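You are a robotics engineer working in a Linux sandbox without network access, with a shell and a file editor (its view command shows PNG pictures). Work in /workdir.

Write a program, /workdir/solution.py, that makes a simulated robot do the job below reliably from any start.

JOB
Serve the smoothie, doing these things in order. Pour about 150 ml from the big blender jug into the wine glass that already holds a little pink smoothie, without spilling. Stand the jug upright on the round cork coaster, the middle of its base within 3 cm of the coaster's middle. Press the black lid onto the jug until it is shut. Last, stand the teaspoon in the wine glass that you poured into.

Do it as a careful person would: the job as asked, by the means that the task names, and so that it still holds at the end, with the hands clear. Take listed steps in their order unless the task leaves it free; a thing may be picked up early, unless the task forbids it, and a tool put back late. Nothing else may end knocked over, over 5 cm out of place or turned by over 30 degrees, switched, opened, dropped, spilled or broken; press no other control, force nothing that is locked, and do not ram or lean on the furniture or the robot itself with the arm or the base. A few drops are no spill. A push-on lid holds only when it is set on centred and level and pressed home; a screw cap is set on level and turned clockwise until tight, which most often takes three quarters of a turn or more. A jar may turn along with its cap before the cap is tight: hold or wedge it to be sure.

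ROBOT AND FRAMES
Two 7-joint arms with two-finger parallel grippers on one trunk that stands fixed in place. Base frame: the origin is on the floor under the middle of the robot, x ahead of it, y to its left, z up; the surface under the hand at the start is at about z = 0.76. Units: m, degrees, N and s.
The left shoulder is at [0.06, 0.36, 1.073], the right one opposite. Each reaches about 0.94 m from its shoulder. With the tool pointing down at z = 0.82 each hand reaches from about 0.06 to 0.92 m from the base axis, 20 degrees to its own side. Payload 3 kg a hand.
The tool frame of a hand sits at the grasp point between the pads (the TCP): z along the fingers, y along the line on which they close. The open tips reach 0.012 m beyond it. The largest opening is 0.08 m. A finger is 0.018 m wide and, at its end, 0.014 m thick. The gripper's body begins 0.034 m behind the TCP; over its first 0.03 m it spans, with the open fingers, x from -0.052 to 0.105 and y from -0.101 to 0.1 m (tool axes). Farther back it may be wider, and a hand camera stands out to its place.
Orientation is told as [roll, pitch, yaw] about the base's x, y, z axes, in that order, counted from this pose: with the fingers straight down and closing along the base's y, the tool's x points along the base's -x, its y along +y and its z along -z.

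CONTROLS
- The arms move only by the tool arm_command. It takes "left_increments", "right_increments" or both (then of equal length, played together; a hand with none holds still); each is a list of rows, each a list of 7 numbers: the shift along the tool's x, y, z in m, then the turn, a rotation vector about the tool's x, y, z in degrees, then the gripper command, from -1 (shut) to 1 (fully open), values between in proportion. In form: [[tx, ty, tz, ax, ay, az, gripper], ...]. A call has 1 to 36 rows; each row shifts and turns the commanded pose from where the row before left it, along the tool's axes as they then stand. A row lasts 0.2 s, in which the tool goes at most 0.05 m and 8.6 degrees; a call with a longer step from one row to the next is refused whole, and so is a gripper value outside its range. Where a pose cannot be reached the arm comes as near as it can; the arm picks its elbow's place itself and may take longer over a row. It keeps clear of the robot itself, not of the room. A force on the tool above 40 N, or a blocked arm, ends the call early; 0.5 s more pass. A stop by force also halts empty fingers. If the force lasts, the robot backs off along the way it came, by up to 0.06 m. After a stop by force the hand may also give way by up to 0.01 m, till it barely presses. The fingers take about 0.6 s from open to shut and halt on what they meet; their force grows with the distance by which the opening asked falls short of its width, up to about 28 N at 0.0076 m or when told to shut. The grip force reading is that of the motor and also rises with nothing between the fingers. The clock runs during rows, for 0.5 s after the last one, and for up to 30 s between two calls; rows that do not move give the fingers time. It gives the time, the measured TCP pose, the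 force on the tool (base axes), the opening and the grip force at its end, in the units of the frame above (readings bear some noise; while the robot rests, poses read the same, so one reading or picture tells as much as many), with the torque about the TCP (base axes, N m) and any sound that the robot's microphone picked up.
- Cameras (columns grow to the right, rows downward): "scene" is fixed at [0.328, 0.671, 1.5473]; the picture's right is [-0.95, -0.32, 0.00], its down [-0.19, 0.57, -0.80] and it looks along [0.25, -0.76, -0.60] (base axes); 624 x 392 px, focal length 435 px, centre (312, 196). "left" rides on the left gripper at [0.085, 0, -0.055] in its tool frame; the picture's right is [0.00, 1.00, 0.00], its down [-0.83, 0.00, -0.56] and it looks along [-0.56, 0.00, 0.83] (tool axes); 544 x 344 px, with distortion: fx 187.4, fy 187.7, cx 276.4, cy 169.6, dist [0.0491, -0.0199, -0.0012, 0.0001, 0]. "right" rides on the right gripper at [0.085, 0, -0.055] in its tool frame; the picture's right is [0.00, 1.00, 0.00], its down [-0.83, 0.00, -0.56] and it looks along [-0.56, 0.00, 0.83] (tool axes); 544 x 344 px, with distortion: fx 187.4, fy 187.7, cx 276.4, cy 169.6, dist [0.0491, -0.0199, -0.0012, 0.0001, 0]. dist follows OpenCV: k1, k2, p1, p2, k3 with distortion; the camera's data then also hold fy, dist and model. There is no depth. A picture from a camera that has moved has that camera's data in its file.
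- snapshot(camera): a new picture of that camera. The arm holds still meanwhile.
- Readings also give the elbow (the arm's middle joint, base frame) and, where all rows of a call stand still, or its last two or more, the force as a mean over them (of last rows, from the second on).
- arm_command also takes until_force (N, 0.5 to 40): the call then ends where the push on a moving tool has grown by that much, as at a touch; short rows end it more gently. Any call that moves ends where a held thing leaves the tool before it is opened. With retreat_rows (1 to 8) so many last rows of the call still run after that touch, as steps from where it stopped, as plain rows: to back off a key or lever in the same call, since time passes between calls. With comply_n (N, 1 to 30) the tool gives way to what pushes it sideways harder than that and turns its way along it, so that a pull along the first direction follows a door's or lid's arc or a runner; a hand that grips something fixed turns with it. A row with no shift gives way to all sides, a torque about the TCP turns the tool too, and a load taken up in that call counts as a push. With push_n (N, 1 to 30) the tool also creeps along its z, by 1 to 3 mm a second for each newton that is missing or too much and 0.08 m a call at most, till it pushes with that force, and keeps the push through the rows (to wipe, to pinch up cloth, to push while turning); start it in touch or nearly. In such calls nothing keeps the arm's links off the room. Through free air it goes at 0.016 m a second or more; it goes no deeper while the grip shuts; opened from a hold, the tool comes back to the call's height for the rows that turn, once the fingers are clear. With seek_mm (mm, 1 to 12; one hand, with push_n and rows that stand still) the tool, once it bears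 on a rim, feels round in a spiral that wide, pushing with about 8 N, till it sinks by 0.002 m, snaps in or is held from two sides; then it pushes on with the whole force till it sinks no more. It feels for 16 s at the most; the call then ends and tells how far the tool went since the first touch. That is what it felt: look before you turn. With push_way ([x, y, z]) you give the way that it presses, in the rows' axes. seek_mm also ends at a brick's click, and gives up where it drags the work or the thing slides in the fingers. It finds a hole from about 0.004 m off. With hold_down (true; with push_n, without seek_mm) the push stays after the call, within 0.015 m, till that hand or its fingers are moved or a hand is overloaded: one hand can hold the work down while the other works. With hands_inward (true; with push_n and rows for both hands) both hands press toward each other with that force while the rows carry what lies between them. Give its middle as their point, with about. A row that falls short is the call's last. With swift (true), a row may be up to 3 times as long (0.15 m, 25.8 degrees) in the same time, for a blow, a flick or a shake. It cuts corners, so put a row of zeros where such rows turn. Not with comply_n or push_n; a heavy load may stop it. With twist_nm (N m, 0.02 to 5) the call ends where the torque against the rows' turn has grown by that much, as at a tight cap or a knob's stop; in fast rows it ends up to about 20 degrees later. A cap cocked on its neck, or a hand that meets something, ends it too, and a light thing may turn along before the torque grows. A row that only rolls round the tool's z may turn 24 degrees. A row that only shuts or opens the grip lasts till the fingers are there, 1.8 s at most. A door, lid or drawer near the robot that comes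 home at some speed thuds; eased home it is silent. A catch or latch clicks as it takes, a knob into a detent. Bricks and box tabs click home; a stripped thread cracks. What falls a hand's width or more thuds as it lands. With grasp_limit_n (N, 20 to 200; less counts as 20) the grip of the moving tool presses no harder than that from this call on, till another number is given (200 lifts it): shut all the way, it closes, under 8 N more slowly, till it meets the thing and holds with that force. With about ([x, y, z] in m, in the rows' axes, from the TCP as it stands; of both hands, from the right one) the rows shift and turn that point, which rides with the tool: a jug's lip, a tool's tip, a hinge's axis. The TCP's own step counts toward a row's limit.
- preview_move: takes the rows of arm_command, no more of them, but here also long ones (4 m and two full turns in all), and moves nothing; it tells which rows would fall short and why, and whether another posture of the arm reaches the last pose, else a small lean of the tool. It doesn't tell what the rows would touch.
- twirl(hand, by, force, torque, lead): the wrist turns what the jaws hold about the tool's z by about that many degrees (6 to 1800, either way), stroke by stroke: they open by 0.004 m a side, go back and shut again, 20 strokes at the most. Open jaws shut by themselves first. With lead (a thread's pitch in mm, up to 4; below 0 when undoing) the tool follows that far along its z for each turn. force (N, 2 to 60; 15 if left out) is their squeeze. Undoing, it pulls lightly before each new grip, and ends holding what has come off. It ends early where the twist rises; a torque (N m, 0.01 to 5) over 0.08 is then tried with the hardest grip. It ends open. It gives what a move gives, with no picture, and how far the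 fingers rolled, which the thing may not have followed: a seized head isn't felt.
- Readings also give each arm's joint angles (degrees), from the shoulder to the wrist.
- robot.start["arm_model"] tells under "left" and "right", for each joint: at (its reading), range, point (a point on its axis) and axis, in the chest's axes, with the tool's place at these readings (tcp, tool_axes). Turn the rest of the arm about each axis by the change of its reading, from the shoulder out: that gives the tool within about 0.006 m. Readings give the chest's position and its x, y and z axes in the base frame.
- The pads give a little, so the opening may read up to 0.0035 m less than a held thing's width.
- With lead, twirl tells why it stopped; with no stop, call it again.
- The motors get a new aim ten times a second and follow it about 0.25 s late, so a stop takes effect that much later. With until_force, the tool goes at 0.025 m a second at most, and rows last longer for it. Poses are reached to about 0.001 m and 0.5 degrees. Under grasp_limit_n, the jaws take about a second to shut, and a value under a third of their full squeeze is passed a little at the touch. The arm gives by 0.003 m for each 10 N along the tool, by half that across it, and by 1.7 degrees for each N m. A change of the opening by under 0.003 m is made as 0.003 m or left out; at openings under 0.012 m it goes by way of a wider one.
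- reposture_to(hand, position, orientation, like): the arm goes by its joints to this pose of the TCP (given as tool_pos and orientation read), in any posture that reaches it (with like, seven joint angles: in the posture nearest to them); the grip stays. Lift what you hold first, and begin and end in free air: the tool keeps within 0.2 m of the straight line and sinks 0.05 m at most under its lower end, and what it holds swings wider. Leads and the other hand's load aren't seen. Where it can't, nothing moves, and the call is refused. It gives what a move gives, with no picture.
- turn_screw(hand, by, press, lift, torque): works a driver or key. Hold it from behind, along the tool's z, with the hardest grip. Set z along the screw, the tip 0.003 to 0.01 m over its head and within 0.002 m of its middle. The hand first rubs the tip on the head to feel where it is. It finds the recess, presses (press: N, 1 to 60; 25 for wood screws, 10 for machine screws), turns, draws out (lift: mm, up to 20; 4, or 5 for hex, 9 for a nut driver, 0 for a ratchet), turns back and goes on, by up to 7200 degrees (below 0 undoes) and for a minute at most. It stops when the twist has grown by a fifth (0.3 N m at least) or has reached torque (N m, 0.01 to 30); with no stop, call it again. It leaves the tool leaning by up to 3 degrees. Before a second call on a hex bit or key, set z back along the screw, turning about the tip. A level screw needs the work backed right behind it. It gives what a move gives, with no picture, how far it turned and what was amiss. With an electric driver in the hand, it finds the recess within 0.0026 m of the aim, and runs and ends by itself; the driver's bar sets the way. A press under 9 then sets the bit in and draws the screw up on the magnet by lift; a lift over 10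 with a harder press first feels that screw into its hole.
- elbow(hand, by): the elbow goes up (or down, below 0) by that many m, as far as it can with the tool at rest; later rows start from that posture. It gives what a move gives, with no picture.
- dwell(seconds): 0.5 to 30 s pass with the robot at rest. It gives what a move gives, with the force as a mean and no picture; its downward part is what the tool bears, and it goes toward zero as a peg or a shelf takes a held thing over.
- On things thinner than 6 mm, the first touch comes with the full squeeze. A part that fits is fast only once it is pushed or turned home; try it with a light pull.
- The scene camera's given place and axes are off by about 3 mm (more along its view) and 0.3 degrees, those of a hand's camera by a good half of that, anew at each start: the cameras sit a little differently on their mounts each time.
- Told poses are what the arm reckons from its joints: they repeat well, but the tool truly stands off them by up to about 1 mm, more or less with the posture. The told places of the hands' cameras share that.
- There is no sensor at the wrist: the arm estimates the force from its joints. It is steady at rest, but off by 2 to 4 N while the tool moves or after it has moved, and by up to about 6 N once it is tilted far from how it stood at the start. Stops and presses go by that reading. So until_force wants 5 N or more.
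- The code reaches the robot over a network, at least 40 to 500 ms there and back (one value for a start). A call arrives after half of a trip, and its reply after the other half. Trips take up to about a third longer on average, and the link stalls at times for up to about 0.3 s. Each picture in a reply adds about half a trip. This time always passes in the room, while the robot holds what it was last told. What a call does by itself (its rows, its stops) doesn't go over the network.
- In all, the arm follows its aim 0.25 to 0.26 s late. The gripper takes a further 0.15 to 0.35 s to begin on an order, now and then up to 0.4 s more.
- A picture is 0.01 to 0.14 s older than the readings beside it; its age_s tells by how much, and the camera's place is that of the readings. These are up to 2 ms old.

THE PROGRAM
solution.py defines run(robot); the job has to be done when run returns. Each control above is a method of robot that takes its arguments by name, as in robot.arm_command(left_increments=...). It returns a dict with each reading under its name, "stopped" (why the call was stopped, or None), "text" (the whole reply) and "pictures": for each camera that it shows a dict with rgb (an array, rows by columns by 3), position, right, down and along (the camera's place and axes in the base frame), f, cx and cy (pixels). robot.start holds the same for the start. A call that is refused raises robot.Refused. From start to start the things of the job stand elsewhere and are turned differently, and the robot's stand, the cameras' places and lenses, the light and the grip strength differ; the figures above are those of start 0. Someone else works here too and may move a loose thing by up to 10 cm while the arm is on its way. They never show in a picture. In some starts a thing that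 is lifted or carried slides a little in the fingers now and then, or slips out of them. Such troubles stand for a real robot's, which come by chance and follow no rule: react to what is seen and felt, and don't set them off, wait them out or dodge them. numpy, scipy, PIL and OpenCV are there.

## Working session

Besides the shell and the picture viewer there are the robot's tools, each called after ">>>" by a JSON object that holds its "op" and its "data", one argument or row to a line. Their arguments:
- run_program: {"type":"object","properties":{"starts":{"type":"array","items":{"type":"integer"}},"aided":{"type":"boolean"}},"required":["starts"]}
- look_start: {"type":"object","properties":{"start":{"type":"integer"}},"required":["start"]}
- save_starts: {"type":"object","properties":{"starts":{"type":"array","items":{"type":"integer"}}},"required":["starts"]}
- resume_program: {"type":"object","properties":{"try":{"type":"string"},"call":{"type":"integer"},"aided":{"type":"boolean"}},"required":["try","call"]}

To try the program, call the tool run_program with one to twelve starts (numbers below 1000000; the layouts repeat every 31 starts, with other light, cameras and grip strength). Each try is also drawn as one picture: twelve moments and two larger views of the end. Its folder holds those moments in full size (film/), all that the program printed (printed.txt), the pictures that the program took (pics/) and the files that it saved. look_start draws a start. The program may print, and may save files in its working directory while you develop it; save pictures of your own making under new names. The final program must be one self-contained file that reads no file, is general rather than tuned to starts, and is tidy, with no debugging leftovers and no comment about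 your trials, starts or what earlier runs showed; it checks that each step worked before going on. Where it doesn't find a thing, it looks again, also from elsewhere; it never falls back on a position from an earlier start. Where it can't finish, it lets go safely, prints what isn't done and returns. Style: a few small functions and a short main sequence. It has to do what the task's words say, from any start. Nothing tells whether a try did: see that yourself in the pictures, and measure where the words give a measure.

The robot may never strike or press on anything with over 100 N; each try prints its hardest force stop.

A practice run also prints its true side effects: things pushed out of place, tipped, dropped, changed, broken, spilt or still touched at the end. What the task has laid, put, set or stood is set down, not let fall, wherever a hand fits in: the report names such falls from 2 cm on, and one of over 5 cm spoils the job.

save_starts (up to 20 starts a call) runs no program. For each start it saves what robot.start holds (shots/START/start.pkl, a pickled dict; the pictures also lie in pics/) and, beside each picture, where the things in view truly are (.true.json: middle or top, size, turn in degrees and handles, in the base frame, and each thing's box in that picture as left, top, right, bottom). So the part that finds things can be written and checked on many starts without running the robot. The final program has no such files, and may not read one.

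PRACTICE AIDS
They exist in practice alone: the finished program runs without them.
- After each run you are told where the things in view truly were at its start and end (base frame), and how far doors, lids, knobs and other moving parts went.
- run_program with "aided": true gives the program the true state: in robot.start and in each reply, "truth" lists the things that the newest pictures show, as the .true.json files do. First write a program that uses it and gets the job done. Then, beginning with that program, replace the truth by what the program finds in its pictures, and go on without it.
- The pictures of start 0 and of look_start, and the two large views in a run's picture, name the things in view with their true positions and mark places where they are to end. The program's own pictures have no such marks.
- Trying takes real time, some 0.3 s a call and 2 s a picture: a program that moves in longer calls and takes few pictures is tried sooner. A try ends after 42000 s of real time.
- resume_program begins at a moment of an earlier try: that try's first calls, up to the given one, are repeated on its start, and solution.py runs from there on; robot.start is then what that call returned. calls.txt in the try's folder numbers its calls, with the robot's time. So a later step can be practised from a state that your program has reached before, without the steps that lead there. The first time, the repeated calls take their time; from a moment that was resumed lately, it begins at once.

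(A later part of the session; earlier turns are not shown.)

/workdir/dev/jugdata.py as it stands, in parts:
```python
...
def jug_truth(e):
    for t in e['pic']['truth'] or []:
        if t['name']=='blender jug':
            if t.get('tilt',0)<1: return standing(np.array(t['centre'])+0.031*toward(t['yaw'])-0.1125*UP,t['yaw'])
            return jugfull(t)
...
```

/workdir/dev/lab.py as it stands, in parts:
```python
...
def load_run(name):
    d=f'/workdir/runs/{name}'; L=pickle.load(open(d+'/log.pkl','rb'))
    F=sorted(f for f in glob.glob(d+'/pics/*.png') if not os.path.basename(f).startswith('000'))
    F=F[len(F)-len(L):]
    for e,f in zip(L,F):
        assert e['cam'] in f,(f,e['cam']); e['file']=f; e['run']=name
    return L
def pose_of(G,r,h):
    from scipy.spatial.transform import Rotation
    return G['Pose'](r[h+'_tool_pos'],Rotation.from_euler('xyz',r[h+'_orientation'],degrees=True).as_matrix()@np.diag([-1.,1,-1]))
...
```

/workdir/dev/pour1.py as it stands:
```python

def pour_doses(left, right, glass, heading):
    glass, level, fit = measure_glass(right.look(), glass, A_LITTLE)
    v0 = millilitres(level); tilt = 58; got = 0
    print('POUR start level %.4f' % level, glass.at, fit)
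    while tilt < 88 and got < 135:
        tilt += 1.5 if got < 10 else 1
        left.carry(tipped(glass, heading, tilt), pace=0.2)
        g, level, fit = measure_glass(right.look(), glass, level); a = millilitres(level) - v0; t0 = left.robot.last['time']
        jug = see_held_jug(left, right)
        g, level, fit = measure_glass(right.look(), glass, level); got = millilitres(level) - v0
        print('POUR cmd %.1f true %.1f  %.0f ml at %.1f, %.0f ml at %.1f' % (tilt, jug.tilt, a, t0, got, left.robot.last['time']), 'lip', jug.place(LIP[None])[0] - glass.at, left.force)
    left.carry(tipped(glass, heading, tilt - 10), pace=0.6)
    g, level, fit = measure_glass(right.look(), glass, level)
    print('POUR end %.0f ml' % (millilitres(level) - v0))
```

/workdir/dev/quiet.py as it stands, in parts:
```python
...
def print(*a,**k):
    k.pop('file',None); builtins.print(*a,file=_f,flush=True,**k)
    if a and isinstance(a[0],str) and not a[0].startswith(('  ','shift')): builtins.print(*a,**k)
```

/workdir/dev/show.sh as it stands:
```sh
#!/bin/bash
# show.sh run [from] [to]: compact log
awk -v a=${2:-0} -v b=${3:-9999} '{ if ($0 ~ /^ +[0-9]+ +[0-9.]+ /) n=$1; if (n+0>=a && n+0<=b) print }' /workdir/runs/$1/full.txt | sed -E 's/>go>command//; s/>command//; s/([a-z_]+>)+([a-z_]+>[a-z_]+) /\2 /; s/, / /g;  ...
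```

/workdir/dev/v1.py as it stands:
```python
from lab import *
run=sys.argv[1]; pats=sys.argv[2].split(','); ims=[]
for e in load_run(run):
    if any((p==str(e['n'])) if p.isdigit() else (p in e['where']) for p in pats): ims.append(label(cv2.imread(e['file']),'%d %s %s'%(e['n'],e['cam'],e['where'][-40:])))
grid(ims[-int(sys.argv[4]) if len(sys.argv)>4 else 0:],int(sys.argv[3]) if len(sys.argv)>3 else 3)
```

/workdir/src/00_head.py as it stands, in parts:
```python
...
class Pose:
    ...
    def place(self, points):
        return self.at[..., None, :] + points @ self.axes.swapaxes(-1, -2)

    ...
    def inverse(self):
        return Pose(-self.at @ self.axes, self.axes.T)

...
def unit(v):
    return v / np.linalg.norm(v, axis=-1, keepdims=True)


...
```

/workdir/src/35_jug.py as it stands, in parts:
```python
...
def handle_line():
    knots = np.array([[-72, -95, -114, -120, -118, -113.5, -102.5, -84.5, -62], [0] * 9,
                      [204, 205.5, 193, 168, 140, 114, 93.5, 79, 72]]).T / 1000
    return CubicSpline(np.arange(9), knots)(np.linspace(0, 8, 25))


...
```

```bash
cd /workdir/dev; cat jugdata.py | head -30; cat > v2.py <<'E'
from jugdata import *
for e in load_run(sys.argv[1]):
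    if int(sys.argv[2])<=e['n']<=int(sys.argv[3]):
        J=jug_truth(e)
        if J is None: continue
        g=J.inverse()@pose_of(G,e['r'],'left')
        print(e['n'],e['cam'],e['where'][-40:],J.at,'h %.1f t %.1f'%(J.heading,J.tilt),'tcp',(g.at*1000).round(1) if np.linalg.norm(g.at)<0.3 else '')
E
python3 v2.py 037_start11 1 95; python3 v1.py 037_start11 28,29,48,49,78,79,97,94,55 3
```

```text
from lab import *
G={}; exec(src('00','10','20','30','35')+open('/workdir/dev/aid.py').read(),G); globals().update({k:v for k,v in G.items() if not k.startswith('__')})
def jug_truth(e):
    for t in e['pic']['truth'] or []:
        if t['name']=='blender jug':
            if t.get('tilt',0)<1: return standing(np.array(t['centre'])+0.031*toward(t['yaw'])-0.1125*UP,t['yaw'])
            return jugfull(t)
def entries(runs):
    out=[]
    for r in runs:
        try: out+=load_run(r)
        except Exception as x: print(r,repr(x))
    return out
1 right attempt>pour>survey [0.636  0.076  0.7605] h 90.0 t 0.0 tcp 
4 left attempt>pour>survey [0.636  0.076  0.7605] h 90.0 t 0.0 tcp 
6 left attempt>pour>survey [0.636  0.076  0.7605] h 90.0 t 0.0 tcp 
8 right ck_up_tipped>inspect_jug>close_in>locate [0.636  0.076  0.7605] h 90.0 t 0.0 tcp 
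10 right ck_up_tipped>inspect_jug>close_in>locate [0.636  0.076  0.7605] h 90.0 t 0.0 tcp 
13 right ck_up_tipped>inspect_jug>close_in>locate [0.636  0.076  0.7605] h 90.0 t 0.0 tcp 
22 right jug>turn_jug>inspect_jug>close_in>locate [0.6351 0.0805 0.7605] h -39.0 t 0.0 tcp 
28 left pick_up_tipped>pick_up_upright>grasp_jug [0.6351 0.0805 0.7605] h -39.0 t 0.0 tcp [-134.5  -65.8  145.2]
29 right pick_up_tipped>pick_up_upright>grasp_jug [0.6351 0.0805 0.7605] h -39.0 t 0.0 tcp [-134.5  -65.8  145.2]
40 right ht>grasp_jug>inspect_jug>close_in>locate [0.6521 0.0914 0.7605] h -20.0 t 0.0 tcp 
42 right ht>grasp_jug>inspect_jug>close_in>locate [0.6521 0.0914 0.7605] h -20.0 t 0.0 tcp 
48 left pick_up_tipped>pick_up_upright>grasp_jug [0.6521 0.0914 0.7605] h -20.0 t 0.0 tcp [-137.   -62.9  144.6]
49 right pick_up_tipped>pick_up_upright>grasp_jug [0.6521 0.0914 0.7605] h -20.0 t 0.0 tcp [-137.   -62.9  144.6]
55 left k_up_tipped>pick_up_upright>see_held_jug [0.6501 0.0873 0.791 ] h -22.9 t 1.5 tcp [-116.1    6.1  145. ]
56 right k_up_tipped>pick_up_upright>see_held_jug [0.6501 0.0873 0.791 ] h -22.9 t 1.5 tcp [-116.1    6.1  145. ]
58 left k_up_tipped>pick_up_upright>see_held_jug [0.6519 0.0899 0.9925] h -21.0 t 0.0 tcp [-117.3    4.5  145.5]
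59 right k_up_tipped>pick_up_upright>see_held_jug [0.6519 0.0899 0.9935] h -21.0 t 0.0 tcp [-117.3    4.5  144.5]
60 right attempt>pour>pick_up_tipped>locate [0.6519 0.0899 0.9935] h -21.0 t 0.0 tcp [-117.3    4.5  144.5]
62 right attempt>pour>pick_up_tipped>locate [0.6519 0.0889 0.9935] h -21.0 t 0.0 tcp [-117.5    5.5  144.6]
64 right attempt>pour>pick_up_tipped>locate [0.6519 0.0889 0.9935] h -21.0 t 0.0 tcp [-117.5    5.5  144.7]
67 left _tipped>set_down>lower_over>see_held_jug [0.5523 0.08   0.9928] h -51.9 t 1.9 tcp [-117.5    4.9  144.3]
68 right _tipped>set_down>lower_over>see_held_jug [0.5525 0.0813 0.9916] h -52.0 t 2.0 tcp [-117.8    5.1  144.5]
70 left _tipped>set_down>lower_over>see_held_jug [0.5579 0.0827 0.8472] h -51.8 t 1.1 tcp [-116.7    4.8  145.2]
71 right _tipped>set_down>lower_over>see_held_jug [0.5579 0.0827 0.8472] h -51.8 t 1.1 tcp [-116.7    4.8  145.2]
78 left attempt>pour>pick_up_tipped>grasp_jug [0.5571 0.0796 0.7605] h -52.0 t 0.0 tcp [-139.5  -62.5  144.3]
79 right attempt>pour>pick_up_tipped>grasp_jug [0.5571 0.0796 0.7605] h -52.0 t 0.0 tcp [-139.5  -62.5  144.3]
91 right ck_up_tipped>inspect_jug>close_in>locate [0.5355 0.0675 0.7636] h -19.0 t 4.0 tcp 
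94 right ck_up_tipped>inspect_jug>close_in>locate [0.5355 0.0675 0.7636] h -19.0 t 4.0 tcp 
```

View /workdir/v/a.png

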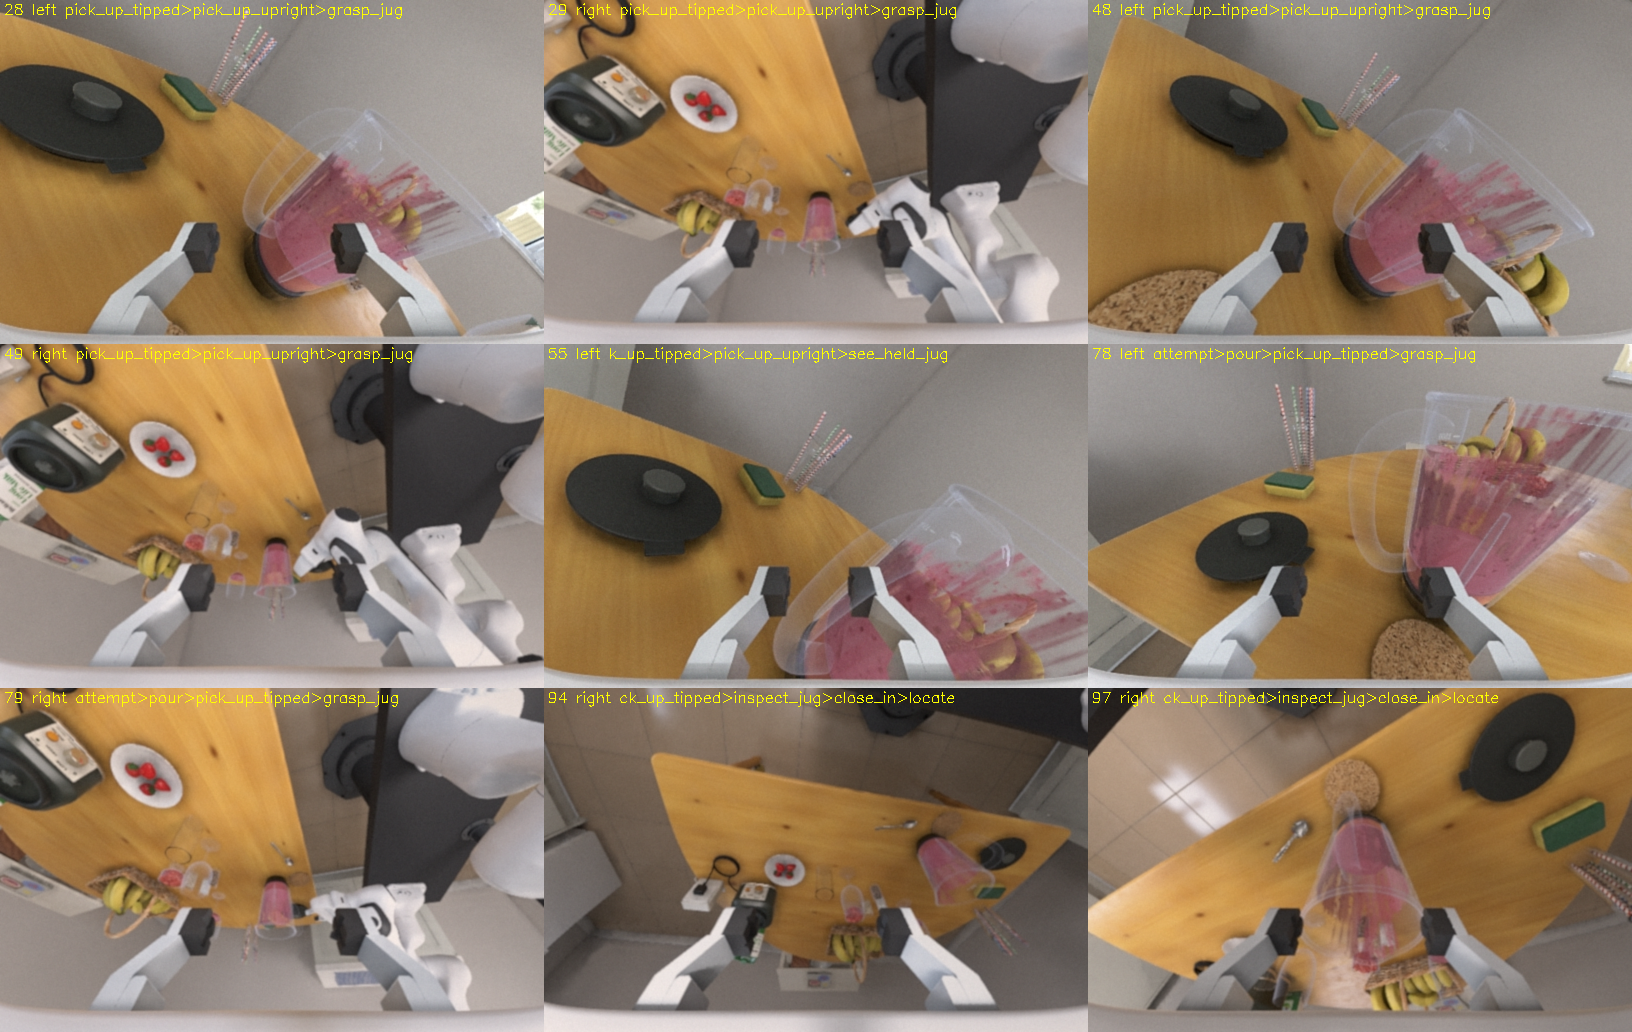

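```bash
cd /workdir/dev; cat > v3.py <<'E'
from jugdata import *
for run in sys.argv[1:]:
  out=[]; last=''
  for e in load_run(run):
    if e['cam']!='left' or e['hold'] is None: continue
    J=jug_truth(e)
    if J is None: continue
    T=pose_of(G,e['r'],'left'); g=J.inverse()@T
    if np.linalg.norm(g.at)>0.25: continue
    bar=(T.inverse()@J).place(handle_line()); k=np.argmin(np.linalg.norm(bar,axis=1)); d=unit(bar[k+1]-bar[k-1]); c=bar[k]-d*bar[k,0]/d[0]
    out.append('%d:t%.0f w%.0f z%.0f h%.0f'%(e['n'],J.tilt,e['r']['left_gripper_width']*1000,c[2]*1000,g.at[2]*1000))
  print(run,' | '.join(out))
E
python3 v3.py 027_start8 027_start21 028_start8 037_start2 037_start11 026_start21; grep -n "0.119\|0\.118\|0\.12," e*.py pour1.py x*.py | cut -c1-170 | head -20
```

```text
027_start8 31:t8 w38 z-3 h150 | 35:t2 w39 z-3 h150 | 42:t2 w39 z-4 h151 | 45:t3 w39 z-3 h150 | 66:t59 w19 z-1 h150 | 69:t60 w19 z-1 h151 | 74:t61 w19 z-1 h151 | 77:t62 w19 z-1 h151 | 80:t64 w19 z-1 h151 | 83:t65 w19 z-0 h151 | 86:t66 w19 z-1 h151 | 89:t67 w19 z-1 h152 | 92:t68 w19 z-1 h151 | 95:t69 w19 z-1 h152 | 98:t70 w19 z-1 h152 | 101:t71 w19 z-1 h151 | 104:t72 w19 z-1 h151 | 107:t73 w19 z-1 h151 | 110:t74 w19 z-1 h151 | 113:t75 w19 z-1 h152 | 116:t75 w19 z-1 h151 | 119:t75 w19 z-1 h151 | 122:t75 w19 z-1 h151 | 125:t75 w19 z-1 h151 | 128:t76 w19 z-1 h151 | 131:t76 w19 z-1 h151 | 134:t76 w19 z-1 h152 | 137:t77 w19 z-1 h151 | 140:t78 w19 z-1 h151 | 143:t79 w19 z-1 h151 | 146:t79 w19 z-1 h151 | 149:t80 w19 z-1 h151 | 152:t80 w19 z-2 h151 | 168:t55 w19 z-1 h152 | 171:t55 w19 z-1 h154 | 197:t6 w36 z-2 h147 | 201:t1 w36 z-1 h147 | 208:t0 w36 z-1 h148 | 211:t1 w37 z-1 h148
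027_start21 34:t10 w38 z-3 h151 | 37:t2 w39 z-4 h150 | 44:t0 w39 z-4 h151 | 47:t1 w39 z-4 h150 | 72:t60 w19 z-3 h148 | 75:t60 w19 z-2 h147 | 80:t61 w19 z-3 h147 | 83:t62 w19 z-2 h148 | 86:t63 w19 z-2 h147 | 89:t64 w19 z-2 h147 | 92:t66 w19 z-3 h146 | 95:t66 w19 z-3 h147 | 98:t68 w19 z-3 h148 | 101:t69 w19 z-3 h147 | 104:t70 w19 z-2 h147 | 107:t70 w19 z-3 h147 | 110:t70 w19 z-2 h147 | 113:t70 w19 z-2 h148 | 116:t70 w19 z-3 h148 | 119:t71 w19 z-3 h148 | 122:t72 w19 z-3 h147 | 125:t73 w19 z-3 h147 | 128:t73 w19 z-2 h148 | 131:t74 w19 z-3 h148 | 134:t73 w19 z-4 h147 | 137:t74 w19 z-3 h148 | 140:t75 w19 z-3 h147 | 143:t76 w19 z-3 h147 | 157:t57 w19 z-3 h147 | 160:t55 w19 z-3 h148 | 186:t6 w35 z-3 h153 | 190:t1 w35 z-2 h153 | 197:t2 w35 z-4 h153 | 200:t4 w35 z-3 h152
028_start8 5:t62 w19 z-1 h151 | 8:t64 w19 z-1 h151 | 11:t66 w19 z-1 h151 | 14:t67 w19 z-0 h152 | 17:t68 w19 z-1 h152 | 20:t69 w19 z-1 h153 | 23:t71 w19 z-1 h152 | 26:t73 w19 z-1 h152
037_start2 37:t2 w32 z-5 h143 | 40:t0 w32 z-4 h143 | 49:t3 w32 z-5 h143 | 53:t0 w32 z-5 h144 | 79:t61 w19 z-6 h146 | 82:t59 w19 z-6 h145 | 85:t59 w19 z-6 h146 | 88:t64 w19 z-6 h145 | 91:t67 w19 z-6 h146 | 94:t71 w19 z-6 h145 | 97:t72 w19 z-7 h146 | 100:t74 w19 z-7 h145 | 117:t55 w19 z-6 h146 | 122:t54 w19 z-7 h145
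037_start11 55:t1 w31 z-7 h145 | 58:t0 w31 z-5 h145 | 67:t2 w31 z-5 h144 | 70:t1 w31 z-5 h145
026_start21 
e1.py:7:    b.go('right',*lookpose(np.array([0.57,-0.12,1.16]),[0.60,-0.12,0.76])); b.snap('right','top')
e13.py:17:    b.go('right',*lookpose(np.array([0.80,-0.12,1.05]),G+[0,0,0.2],(-1,0,0)))
e2.py:13:    for alpha,r,h in ((0,0.105,0.196),(35,0.112,0.185),(75,0.118,0.155)):
e3.py:13:    for beta,phi,r,h in ((20,0,0.119,0.145),(20,25,0.119,0.145),(20,40,0.119,0.145)):
e4.py:18:    R=Rz(yaw)@grip_R(-1,16,40); p=A+Rz(yaw)@[-0.119,0,0.145]
e5.py:4:    Rg=grip_R(-1,16,40); pg=np.array([-0.119,0,0.145])
e5.py:8:    b.go('right',*lookpose(np.array([0.77,-0.12,1.05]),G+[-0.05,0.03,0.0],(-1,0,0)))
e7.py:10:    b.go('right',*lookpose(np.array([0.77,-0.12,1.05]),G+[-0.05,0.03,0.0],(-1,0,0)))
x3.py:3:SIDE_GRIP = Pose([-0.119, DEPTH, 0.145], turn(-PITCH*X) @ turn(-BETA * UP) @ turn(-PHI * Y) @ np.c_[UP, X, Y])
x4.py:2:def side_grip(roll, skew): return Pose([-0.119, 0.003, 0.145], turn(-skew * UP) @ turn(-roll * Y) @ np.c_[UP, X, Y])
```

```bash
cd /workdir; grep -n "HEARD\|Trouble" runs/037_start2/full.txt | cut -c1-40,150-260; W=170 dev/show.sh 037_start2 | grep -A14 -m1 "take_lid" | tail -8; W=170 dev/show.sh 037_start2 | grep -B5 -A6 -m1 "LID pressed"; W=170 dev/show.sh 037_start2 336 366
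```

```text
207:Trouble: the lid did not snap shut.
309:Trouble: the lid did not snap shut.
351:  323 492.9 attempt>shut_jug>commandp
392:Trouble: the left hand can't reach w
416:Trouble: the spoon was not found.
438:Trouble: the spoon was not found.
  157 240.4 take>jaws l 1 p [0.5255 0.3007 0.7947] q [-2 20 8 142 -8 18 13] F [-0.4 -1.3 -0.6] w 0.0388 37.1  
  158 242.8 take_lid>rise l 8 p [0.5259 0.3012 1.1004] q [-3 -15 10 130 3 65 5] F [-1.1 0.1 -2.4] w 0.0388 36.9  
  159 245.3 close_in>approach l 9 p [0.4643 -0.0015 1.0644] q [11 -1 31 120 1 60 41] F [-0.8 -0.6 -0.8] w 0.0388 36.7  
      find_jug fit 0.62  [ 0.461 -0.002  0.766] -57
  161 247.2 close_in>approach l 2 p [0.4607 -0.0015 1.0641] q [11 -1 31 121 1 60 41] F [0.1 -1.1 -1.3] w 0.0388 37.3  
      find_jug fit 0.62  [ 0.461 -0.001  0.766] -57
  163 248.8 attempt>shut_jug l 2 p [0.4599 -0.0007 1.0345] q [11 1 31 123 0 56 42] F [-0.9 -0.3 -1.8] w 0.0388 36.9  
  164 250.7 shut_jug>feel l 7 p [0.4612 -0.0009 1.0134] q [12 3 31 125 -2 53 43] F [0.0 -0.9 0.0] w 0.0388 37.0 STOP 7 (left hand): the force on the tool changed by as mu
      find_jug fit 0.62  [ 0.461 -0.001  0.766] -57
  163 248.8 attempt>shut_jug l 2 p [0.4599 -0.0007 1.0345] q [11 1 31 123 0 56 42] F [-0.9 -0.3 -1.8] w 0.0388 36.9  
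  164 250.7 shut_jug>feel l 7 p [0.4612 -0.0009 1.0134] q [12 3 31 125 -2 53 43] F [0.0 -0.9 0.0] w 0.0388 37.0 STOP 7 (left hand): the force on the tool changed by as mu
LID touch [0. 0. 0.] 0.2474
  165 254.2 attempt>shut_jug l 15 p [0.4623 -0.0019 1.0102] q [12 3 31 125 -2 52 43] F [-2.0 0.0 29.3] w 0.0381 36.7  
LID pressed [ 0.0016 -0.001   0.2442] 
  166 255.2 attempt>shut_jug l 2 p [0.4636 0.0001 1.0189] q [11 3 30 124 -1 54 42] F [-2.7 -1.2 -2.3] w 0.0381 37.0  
  167 256.1 attempt>shut_jug l 1 p [0.467 -0.0005 1.0337] q [11 2 30 123 -1 55 42] F [-0.5 -1.4 -2.3] w 0.0381 36.7  
  168 257.5 shut_jug>feel l 6 p [0.4664 -0.0003 1.0246] q [12 2 30 124 -2 54 42] F [0.1 -0.4 -0.7] w 0.0381 37.0 STOP 4 (left hand): the force on the tool changed by as m
LID touch [5. 0. 0.] 0.2586
  169 258.4 attempt>shut_jug l 2 p [0.4637 0.0029 1.0339] q [11 1 30 124 0 55 42] F [-0.6 -1.3 -1.2] w 0.0381 36.5  
  170 259.8 shut_jug>feel l 6 p [0.4635 0.0034 1.0247] q [12 1 30 124 -1 54 42] F [-0.4 1.0 0.7] w 0.0381 37.6 STOP 4 (left hand): the force on the tool changed by as muc
  336 510.9 take_spoon>jaws r 1 p [0.3998 -0.4802 1.22] q [-18 -36 -1 130 0 85 -39] F [0.0 0.5 0.9] w 0.0496 0.0  
      find_spoon fit 0.67  [ 0.496 -0.145  0.76 ] -75
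  338 514.9 come>swing r 0 p [0.4979 -0.1487 1.1801] q [16 -14 9 118 2 76 60] F [-0.5 0.9 0.2] w 0.0496 0.0  
  339 517.0 approach>come r 8 p [0.497 -0.1498 0.9835] q [15 -4 10 137 1 47 61] F [-1.1 0.8 1.3] w 0.0496 0.0  
  340 522.2 approach>feel r 23 p [0.497 -0.1495 0.8732] q [16 10 10 140 -3 30 64] F [-0.5 0.6 1.0] w 0.0496 0.0  
      find_spoon fit 0.83  [ 0.497 -0.148  0.76 ] -72
SPOON skew 36 []
  342 523.4 stand_spoon>take_spoon r 1 p [0.4986 -0.1531 0.863] q [16 11 9 140 -4 29 64] F [-1.0 -0.1 1.4] w 0.0496 0.2  
  343 527.6 take_spoon>feel r 18 p [0.4988 -0.1529 0.773] q [18 25 6 138 -8 17 67] F [0.2 0.7 2.6] w 0.0496 0.0  
  344 528.9 take>jaws r 1 p [0.4988 -0.1529 0.773] q [18 25 6 138 -8 17 67] F [0.3 0.7 2.0] w 0.0019 37.2  
  345 531.8 come>rise r 11 p [0.4994 -0.1536 1.1809] q [15 -14 9 118 2 76 59] F [-1.1 0.1 -0.8] w 0.0019 36.6  
  346 535.9 come>swing r 0 p [0.5202 0.0006 1.1802] q [55 -11 -22 126 53 39 -82] F [-0.6 1.0 -2.8] w 0.0019 36.7  
  347 536.9 hand_over_spoon>come r 2 p [0.5203 -0.0007 1.1492] q [56 -10 -22 128 58 37 -88] F [0.3 0.5 -2.2] w 0.0019 37.0  
  348 538.0 hand_over_spoon>jaws l 1 p [0.6203 0.4199 1.2503] q [-4 1 -2 91 0 88 -76] F [0.6 -0.2 -1.7] w 0.04 0.0  
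  349 541.9 come>swing l 0 p [0.538 0.0999 1.1904] q [79 -6 -70 124 79 84 59] F [0.6 -0.2 -1.0] w 0.04 0.1  
  350 543.3 stand_spoon>hand_over_spoon l 4 p [0.5268 0.0419 1.1838] q [82 -4 -66 124 84 80 58] F [-0.1 0.4 -0.3] w 0.04 0.1  
  351 544.6 take>jaws l 1 p [0.5263 0.0419 1.1838] q [81 -4 -66 124 84 80 59] F [-1.7 0.3 -0.5] w 0.0027 36.6  
  352 546.0 attempt>stand_spoon>hand_over_spoon>_let2>let_go>jaws r 1 p [0.5201 -0.0005 1.1497] q [56 -10 -22 128 58 37 -88] F [-0.1 0.0 -2.5] w 0.0476 0.2  
  353 547.3 attempt>stand_spoon>hand_over_spoon>_let2>let_go r 4 p [0.5108 -0.0528 1.1945] q [53 -19 -24 131 48 42 -82] F [-0.2 2.0 -3.4] w 0.0476 0.2  
  354 548.9 stand_spoon>hand_over_spoon l 5 p [0.5248 0.1925 1.2431] q [69 -22 -66 124 63 84 68] F [0.1 -1.7 -1.0] w 0.0024 37.7  
  355 551.7 come>swing r 0 p [0.4003 -0.48 1.2201] q [-18 -36 -1 131 0 85 -39] F [-0.9 1.8 -0.3] w 0.0476 0.1  
REFUSED 356 reposture_to it found no way there; nothing moved 
REFUSED 357 reposture_to it found no way there; nothing moved 
REFUSED 358 reposture_to it found no way there; nothing moved 
  359 557.4 approach>come l 11 p [0.6569 0.1117 1.2483] q [-70 -48 72 116 94 49 119] F [-0.4 0.4 0.2] w 0.0024 37.1  
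  360 558.2 approach>come l 2 p [0.6567 0.1118 1.2485] q [-68 -45 72 116 91 46 118] F [-1.2 0.4 -0.7] w 0.0024 37.4  
  361 559.0 approach>come l 2 p [0.6569 0.1121 1.2485] q [-68 -45 72 116 91 46 118] F [-0.8 0.8 -0.4] w 0.0024 37.4  
Trouble: the left hand can't reach where it should.
  362 562.9 come>swing l 0 p [0.4651 0.3058 1.2297] q [7 -31 0 128 0 77 8] F [1.3 -1.1 0.5] w 0.0024 36.9  
  363 563.9 lay_down>come l 2 p [0.4654 0.3056 1.1802] q [7 -32 1 135 -1 70 8] F [-0.6 -1.6 -0.6] w 0.0024 37.5  
  364 571.6 lay_down>feel l 36 p [0.4639 0.306 1.0025] q [7 -22 1 155 -1 41 9] F [-0.1 -0.7 -1.0] w 0.0024 37.2  
  365 578.7 lay_down>feel l 35 p [0.4629 0.3062 0.8515] q [5 2 2 159 -6 12 13] F [-1.5 0.6 -1.6] w 0.0024 36.9 STOP 33 (left hand): the force on the tool changed by as mu
  366 580.3 attempt>recover>lay_down>_let2>let_go>jaws l 1 p [0.4627 0.3059 0.8516] q [5 2 2 159 -6 12 13] F [-1.1 0.3 0.1] w 0.0605 0.1  
```

```bash
cd /workdir && wc -l src/*.py && cat mk.sh && cat src/00_head.py src/10_view.py src/20_arm.py
```

```text
  100 src/00_head.py
  104 src/10_view.py
  166 src/20_arm.py
   94 src/30_round.py
  109 src/35_jug.py
  500 src/40_steps.py
 1073 total
#!/bin/bash
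cd /workdir; cat src/*.py "$@" > solution.py; python3 -m py_compile solution.py
"""Serve the smoothie: pour 150 ml, stand the jug on the coaster, shut it, put the spoon in the glass.

The right hand turns the jug on the table, and then lends its camera while the left hand
pours. Things are found by laying outlines of their known shapes over the pictures.
"""
from contextlib import suppress

import cv2
import numpy as np
from scipy.interpolate import CubicSpline
from scipy.spatial.transform import Rotation

TABLE = 0.76
X, Y, UP = np.eye(3)
SHOULDER = {"left": np.array([0.06, 0.36, 1.073]), "right": np.array([0.06, -0.36, 1.073])}


class Failed(Exception):
    """A step that could not be done."""


# ---------------------------------------------------------------- geometry

class Pose:
    """A place and three axes (as columns), or a stack of such."""

    def __init__(self, at, axes):
        self.at, self.axes = np.asarray(at, float), np.asarray(axes, float)

    @property
    def heading(self):
        return heading_of(self.axes[:, 1]) - 90

    @property
    def tilt(self):
        return np.degrees(np.arccos(min(1.0, self.axes[2, 2])))

    def place(self, points):
        return self.at[..., None, :] + points @ self.axes.swapaxes(-1, -2)

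    def __matmul__(self, other):
        return Pose(self.at + (self.axes @ other.at[..., None])[..., 0], self.axes @ other.axes)

    def __add__(self, shift):
        return Pose(self.at + shift, self.axes)

    def inverse(self):
        return Pose(-self.at @ self.axes, self.axes.T)

    def backed(self, distance):
        return self + -distance * self.axes[:, 2]

    def gap(self, other):
        """Distance and angle to another pose."""
        turning = Rotation.from_matrix(self.axes.T @ other.axes)
        return np.linalg.norm(other.at - self.at), np.degrees(turning.magnitude())


def unit(v):
    return v / np.linalg.norm(v, axis=-1, keepdims=True)


def turn(degrees):
    """The rotation for a rotation vector."""
    return Rotation.from_rotvec(degrees, degrees=True).as_matrix()


def toward(degrees):
    """Level unit vectors with these headings."""
    a = np.radians(degrees)
    return np.stack([np.cos(a), np.sin(a), np.zeros_like(a)], -1)


def heading_of(v):
    return np.degrees(np.arctan2(v[..., 1], v[..., 0]))


def wrapped(degrees, around=0.0):
    return around + (degrees - around + 180) % 360 - 180


def at_height(point, z):
    return np.array([point[0], point[1], z])


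def apart(a, b):
    """Distance between two places, seen from above."""
    return np.linalg.norm((a - b)[..., :2], axis=-1)


def standing(at, heading, tilt=0.0):
    """The pose of a thing that points along `heading` and leans that way by `tilt`."""
    return Pose(at, turn(heading * UP) @ turn(tilt * Y))


def down(at, heading=0.0, tip=0.0):
    """The tool's pose with the fingers down, tipped by `tip` toward `heading`, where its camera looks."""
    return Pose(at, turn(heading * UP) @ turn((180 - tip) * Y))


# ---------------------------------------------------------------- pictures

PINK, BLUE, DARK, PALE = range(4)
ROUND = toward(np.arange(0.0, 360.0, 10.0))
COMPASS = ROUND[:, :2].astype(np.float32)
TABLE_GRID = np.mgrid[0.3:1.05:0.01, -0.55:0.5:0.01, TABLE:TABLE:1j].reshape(3, -1).T


class View:
    """A picture whose pinkness, blueness, darkness and paleness can be read at points of the room."""

    def __init__(self, picture, shift=0.0):
        self.picture = picture
        self.eye = np.array(picture["position"]) + shift
        self.axes = np.array([picture[k] for k in ("right", "down", "along")]).T
        r, g, b = cv2.split(cv2.GaussianBlur(picture["rgb"].astype(np.float32), (0, 0), 0.7))
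        total = r + g + b + 30
        self.colours = cv2.merge([(r + b - 2 * g) / total, (b - (r + g) / 2) / total, -np.log(total) / 5, np.log(b + 20)])

    def pixels(self, points):
        c = self.picture
        x, y, z = np.moveaxis(((points - self.eye) @ self.axes).astype(np.float32), -1, 0)
        z = np.maximum(z, np.hypot(x, y) / 2)
        x, y = x / z, y / z
        k1, k2, p1, p2, k3 = (float(k) for k in c.get("dist", [0] * 5))
        r2 = x * x + y * y
        radial = 1 + r2 * (k1 + r2 * (k2 + r2 * k3))
        u = x * radial + 2 * p1 * x * y + p2 * (r2 + 2 * x * x)
        v = y * radial + 2 * p2 * x * y + p1 * (r2 + 2 * y * y)
        return np.stack([c["f"] * u + c["cx"], c.get("fy", c["f"]) * v + c["cy"]], -1).astype(np.float32) - 0.5

    def sample(self, pixels):
        """The colours at these pixels; NaN where nothing can be seen."""
        grid = pixels.reshape(len(pixels), -1, 2)
        seen = cv2.remap(self.colours, grid, None, cv2.INTER_LINEAR, borderValue=(np.nan,) * 4)
        return seen.reshape(*pixels.shape[:-1], 4)

    def read(self, points):
        return self.sample(self.pixels(points))

    def across_outline(self, body, share):
        """The colours inside and outside the outline of a convex body, by this share of its size."""
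        pixels = self.pixels(body)
        corners = np.take_along_axis(pixels, (COMPASS @ pixels.swapaxes(1, 2)).argmax(-1)[..., None], 1)
        middle = corners.mean(1, keepdims=True)
        spokes = (corners + np.roll(corners, 1, 1)) / 2 - middle
        return self.sample(middle + spokes * (1 - share)), self.sample(middle + spokes * (1 + share))

    def room(self, points):
        """How far around each point there is nothing between the camera and bare wood."""
        table = self.read(TABLE_GRID[None])[0]
        wood = np.median(table[table[:, BLUE] <= np.nanpercentile(table[:, BLUE], 25)], 0)
        bare = (likeness(self.colours, wood[PINK], wood[BLUE], 0.05) > 0.37).astype(np.uint8)
        bare = cv2.morphologyEx(bare, cv2.MORPH_CLOSE, np.ones((3, 3), np.uint8))
        pixels = cv2.remap(cv2.distanceTransform(bare, cv2.DIST_L2, 3), self.pixels(points), None, cv2.INTER_LINEAR)
        return pixels * ((points - self.eye) @ self.axes[:, 2]) / self.picture["f"]

    def hide(self, corners):
        outline = cv2.convexHull(self.pixels(corners).round().astype(np.int32))
        cv2.fillConvexPoly(self.colours, outline, (np.nan,) * 4)

    def hide_gripper(self, tool, width):
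        for side in (-1, 1):
            finger = [[x, side * (width / 2 + y), z] for x in (-0.012, 0.012)
                      for y, z in ((-0.002, 0.014), (0.016, 0.014), (-0.002, -0.012), (0.012, -0.036), (0.03, -0.03))]
            self.hide(tool.place(np.array(finger)))
        self.colours[-32:] = np.nan


def likeness(colours, pink, blue, slack):
    return np.exp(-((colours[..., PINK] - pink) ** 2 + (colours[..., BLUE] - blue) ** 2) / slack ** 2)


def vote(values, scale):
    """Mean of soft votes from -1 to 1 along the last axis; unseen points abstain."""
    return np.nan_to_num(np.tanh(values / scale)).mean(-1)


def search(score, start, spread, rounds=8, count=250):
    """The best parameters near `start` and their score: each round of draws is shaped like the best of the last."""
    draws = np.random.default_rng(0)
    best = np.array(start, float)
    steps = spread * draws.uniform(-1, 1, (count, len(best)))
    for _ in range(rounds):
        top = steps[np.argsort(score(best + steps))[-count // 8:]]
        best += top.mean(0)
        steps = draws.normal(size=(count, len(top))) @ (top - top.mean(0) / 2) / np.sqrt(len(top))
    return best, score(best[None])[0]


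def camera_shift(picture, tool, width):
    """How far a hand's camera sits off its told place (tool axes), from the edges of the pads."""
    view = View(picture)
    steps = np.linspace(-0.007, 0.007, 8)
    edge = np.array([[0.0083, 0.0095, s + 0.0027] for s in steps] + [[s - 0.0007, 0.008, -0.0063] for s in steps])

    def score(shifts):
        def dark(outward):
            one = edge + (width / 2 + outward) * Y
            return view.read(tool.place(np.r_[one, one * [1, -1, 1]] - shifts[:, None]))[..., DARK]
        return vote(dark(-0.0008) - dark(0.0008), 0.2)
    return search(score, np.zeros(3), [0.006] * 3, count=800)[0]


# ---------------------------------------------------------------- arms

CLEAR = 1.18  # a height of the tool from which all on the table is out of its way
# The outline of a hand with its camera, seen along the fingers.
HAND = np.array([[x, y, 0] for x, half in ((-0.052, 0.03), (-0.035, 0.101), (0.035, 0.101), (0.07, 0.025), (0.105, 0.025))
                 for y in np.linspace(-half, half, 9)])


class Arm:
    def __init__(self, robot, side):
        self.robot, self.side = robot, side
        self.sign = 1 if side == "right" else -1  # the arms are mirror images
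        self.opening = 0.08
        self.hold = self.put_back = None
        self.heard, self.overviews = "", []
        self.note(robot.start)
        self.shift = camera_shift(robot.start["pictures"][side], self.pose, self.width)

    def note(self, reply):
        turned = Rotation.from_euler("xyz", reply[self.side + "_orientation"], degrees=True)
        self.pose = Pose(reply[self.side + "_tool_pos"], turned.as_matrix() @ turn(180 * Y))
        self.width = reply[self.side + "_gripper_width"]
        self.heard += reply.get("heard") or ""
        return reply

    @property
    def holding(self):
        return self.hold is not None and self.width > 0.001

    def command(self, rows, **options):
        grip = self.opening / 0.04 - 1
        rows = [[float(v) for v in (*row, grip)] for row in rows]
        for first in range(0, len(rows), 36):
            reply = self.note(self.robot.arm_command(**{self.side + "_increments": rows[first:first + 36]}, **options))
            if reply["stopped"]:
                break
        return reply

    def rows(self, way, pace):
        """Rows through these poses; at pace 1 a row covers up to 0.04 m and 8 degrees."""
        rows = []
        for here, there in zip([self.pose] + way, way):
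            distance, angle = here.gap(there)
            count = int(max(distance / 0.04, angle / 8) / pace) + 1
            turning = Rotation.from_matrix(here.axes.T @ there.axes).as_rotvec(degrees=True) / count
            rows += [[*(there.at - here.at) @ here.axes @ turn(k * turning) / count, *turning] for k in range(count)]
        return rows

    def go(self, *way, pace=1.0):
        """Move through these poses, and make sure that the last one is reached."""
        for leg in (way, way[-1:], way[-1:]):
            distance, angle = self.pose.gap(way[-1])
            if len(leg) == 1 and distance < 0.002 and angle < 0.8:
                return
            if stopped := self.command(self.rows(list(leg), pace))["stopped"]:
                raise Failed(f"the {self.side} hand was {stopped}")
        distance, angle = self.pose.gap(way[-1])
        if distance > 0.015 or angle > 5:
            raise Failed(f"the {self.side} hand can't reach where it should")

    def feel(self, goal, force):
        """Move gently toward a pose; tells whether a touch ended the move."""
        return bool(self.command(self.rows([goal], 0.125), until_force=force)["stopped"])

    def aloft(self, pose, z):
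        """A pose raised to at least this height, and drawn in to where the arm gets up there."""
        if pose.at[2] >= z:
            return pose
        beyond = max(0.0, self.reach(pose.at) - 0.7 + 0.55 * (z - CLEAR))
        return Pose(at_height(pose.at, z) - beyond * toward(self.bearing(pose.at)), pose.axes)

    def rise(self, z=CLEAR):
        if self.pose.at[2] < z - 0.01:
            self.go(self.aloft(self.pose, z))

    def come(self, goal, z=CLEAR):
        """Go to a pose: straight if it is near, else up, over by the joints, and down."""
        distance, angle = self.pose.gap(goal)
        if distance > 0.11 or angle > 45:
            self.rise(z)
            over = self.aloft(goal, z)
            if not self.swing(over):
                self.swing(down(over.at, self.bearing(over.at) + 45 * self.sign))  # the middle of the wrist's range
                self.swing(over) or self.go(over)
        self.go(goal, pace=0.7)

    def swing(self, goal):
        """Go to a pose by the joints; tells whether a way was found."""
        angles = Rotation.from_matrix(goal.axes @ turn(180 * Y)).as_euler("xyz", degrees=True)
        with suppress(self.robot.Refused):
            return self.note(self.robot.reposture_to(hand=self.side, position=goal.at.tolist(),
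                                                     orientation=angles.tolist(), like=self.posture(goal)))

    def posture(self, goal):
        """Rough joint angles for a pose, with the elbow up and the wrist not flipped."""
        if goal.axes[2, 2] > -0.05 and goal.axes[2, 0] > 0:
            return [43 + self.sign * self.bearing(goal.at), 20, -17, 120, -90, 76, 10]
        roll = self.sign * (self.bearing(goal.at) - goal.heading)
        return [self.sign * self.bearing(goal.at), 0, 0, 100, 0, 90, wrapped(roll, -45)]

    def can_head(self, heading, place):
        """The heading nearest to this one that the wrist can take over a place."""
        middle = self.bearing(place) + 45 * self.sign
        return np.clip(wrapped(heading, middle), middle - 155, middle + 155)

    def park(self, watch=None):
        """Get out of the other arm's way, with the camera turned to a place if one is given."""
        spot = np.array([0.4, -0.48 * self.sign, 1.22])
        self.come(down(spot, 20 * self.sign) if watch is None else down(spot, heading_of(watch - spot), 12))

    def jaws(self, opening):
        self.opening = opening
        self.command([np.zeros(6)])

    def take(self, thing, widths, put_back):
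        """Shut the fingers on a thing; note how it sits in them, and how to get rid of it safely."""
        self.jaws(0)
        if not widths[0] < self.width < widths[1]:
            raise Failed(f"the {self.side} hand's fingers did not shut on what they should")
        self.hold, self.put_back = self.pose.inverse() @ thing, put_back

    def carry(self, *way, pace=1.0):
        """Move the held thing through these poses."""
        self.go(*[thing @ self.hold.inverse() for thing in way], pace=pace)

    def let_go(self, opening=0.06):
        """Open the fingers and draw them back."""
        self.jaws(opening)
        self.hold = None
        self.go(self.pose.backed(0.07), pace=0.5)

    def lay_down(self, pose):
        """Bring what is held down from above, till it touches or the tool is at this pose, and let go."""
        self.come(Pose(at_height(pose.at, CLEAR), pose.axes), CLEAR + 0.05)
        self.feel(pose, 6)
        self.let_go()

    def look(self):
        picture = self.robot.snapshot(camera=self.side)["pictures"][self.side]
        view = View(picture, self.pose.axes @ self.shift)
        view.hide_gripper(self.pose, self.width)
        if self.pose.at[2] > CLEAR and self.hold is None:
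            self.overviews.append(view)
        return view

    def bearing(self, place):
        return heading_of(place - SHOULDER[self.side])

    def reach(self, place):
        return apart(place, SHOULDER[self.side])

    def watching(self, place, bearing, distance, z, tip):
        """A pose for looking at a place from this bearing, drawn in to where the arm gets."""
        spot = place + distance * toward(bearing)
        spot -= max(0.0, self.reach(spot) - 0.76 - tip / 800) * toward(self.bearing(spot))
        return down(at_height(spot, z), heading_of(place - spot), tip)

    def roomiest(self, place, heading, slack, posts):
        """The pose over a place, within `slack` of a heading, that keeps the hand off posts (place, radius)."""
        headings = self.can_head(np.arange(0.0, 360.0, 3.0), place)
        skews = abs(wrapped(headings - heading))
        hands = down(place, headings[:, None]).place(HAND)
        room = np.min([apart(hands, at).min(1) - radius for at, radius in posts], 0)
        return down(place, headings[np.argmax(np.minimum(room, 0.02) - skews / 5000 - (skews > slack))])
```

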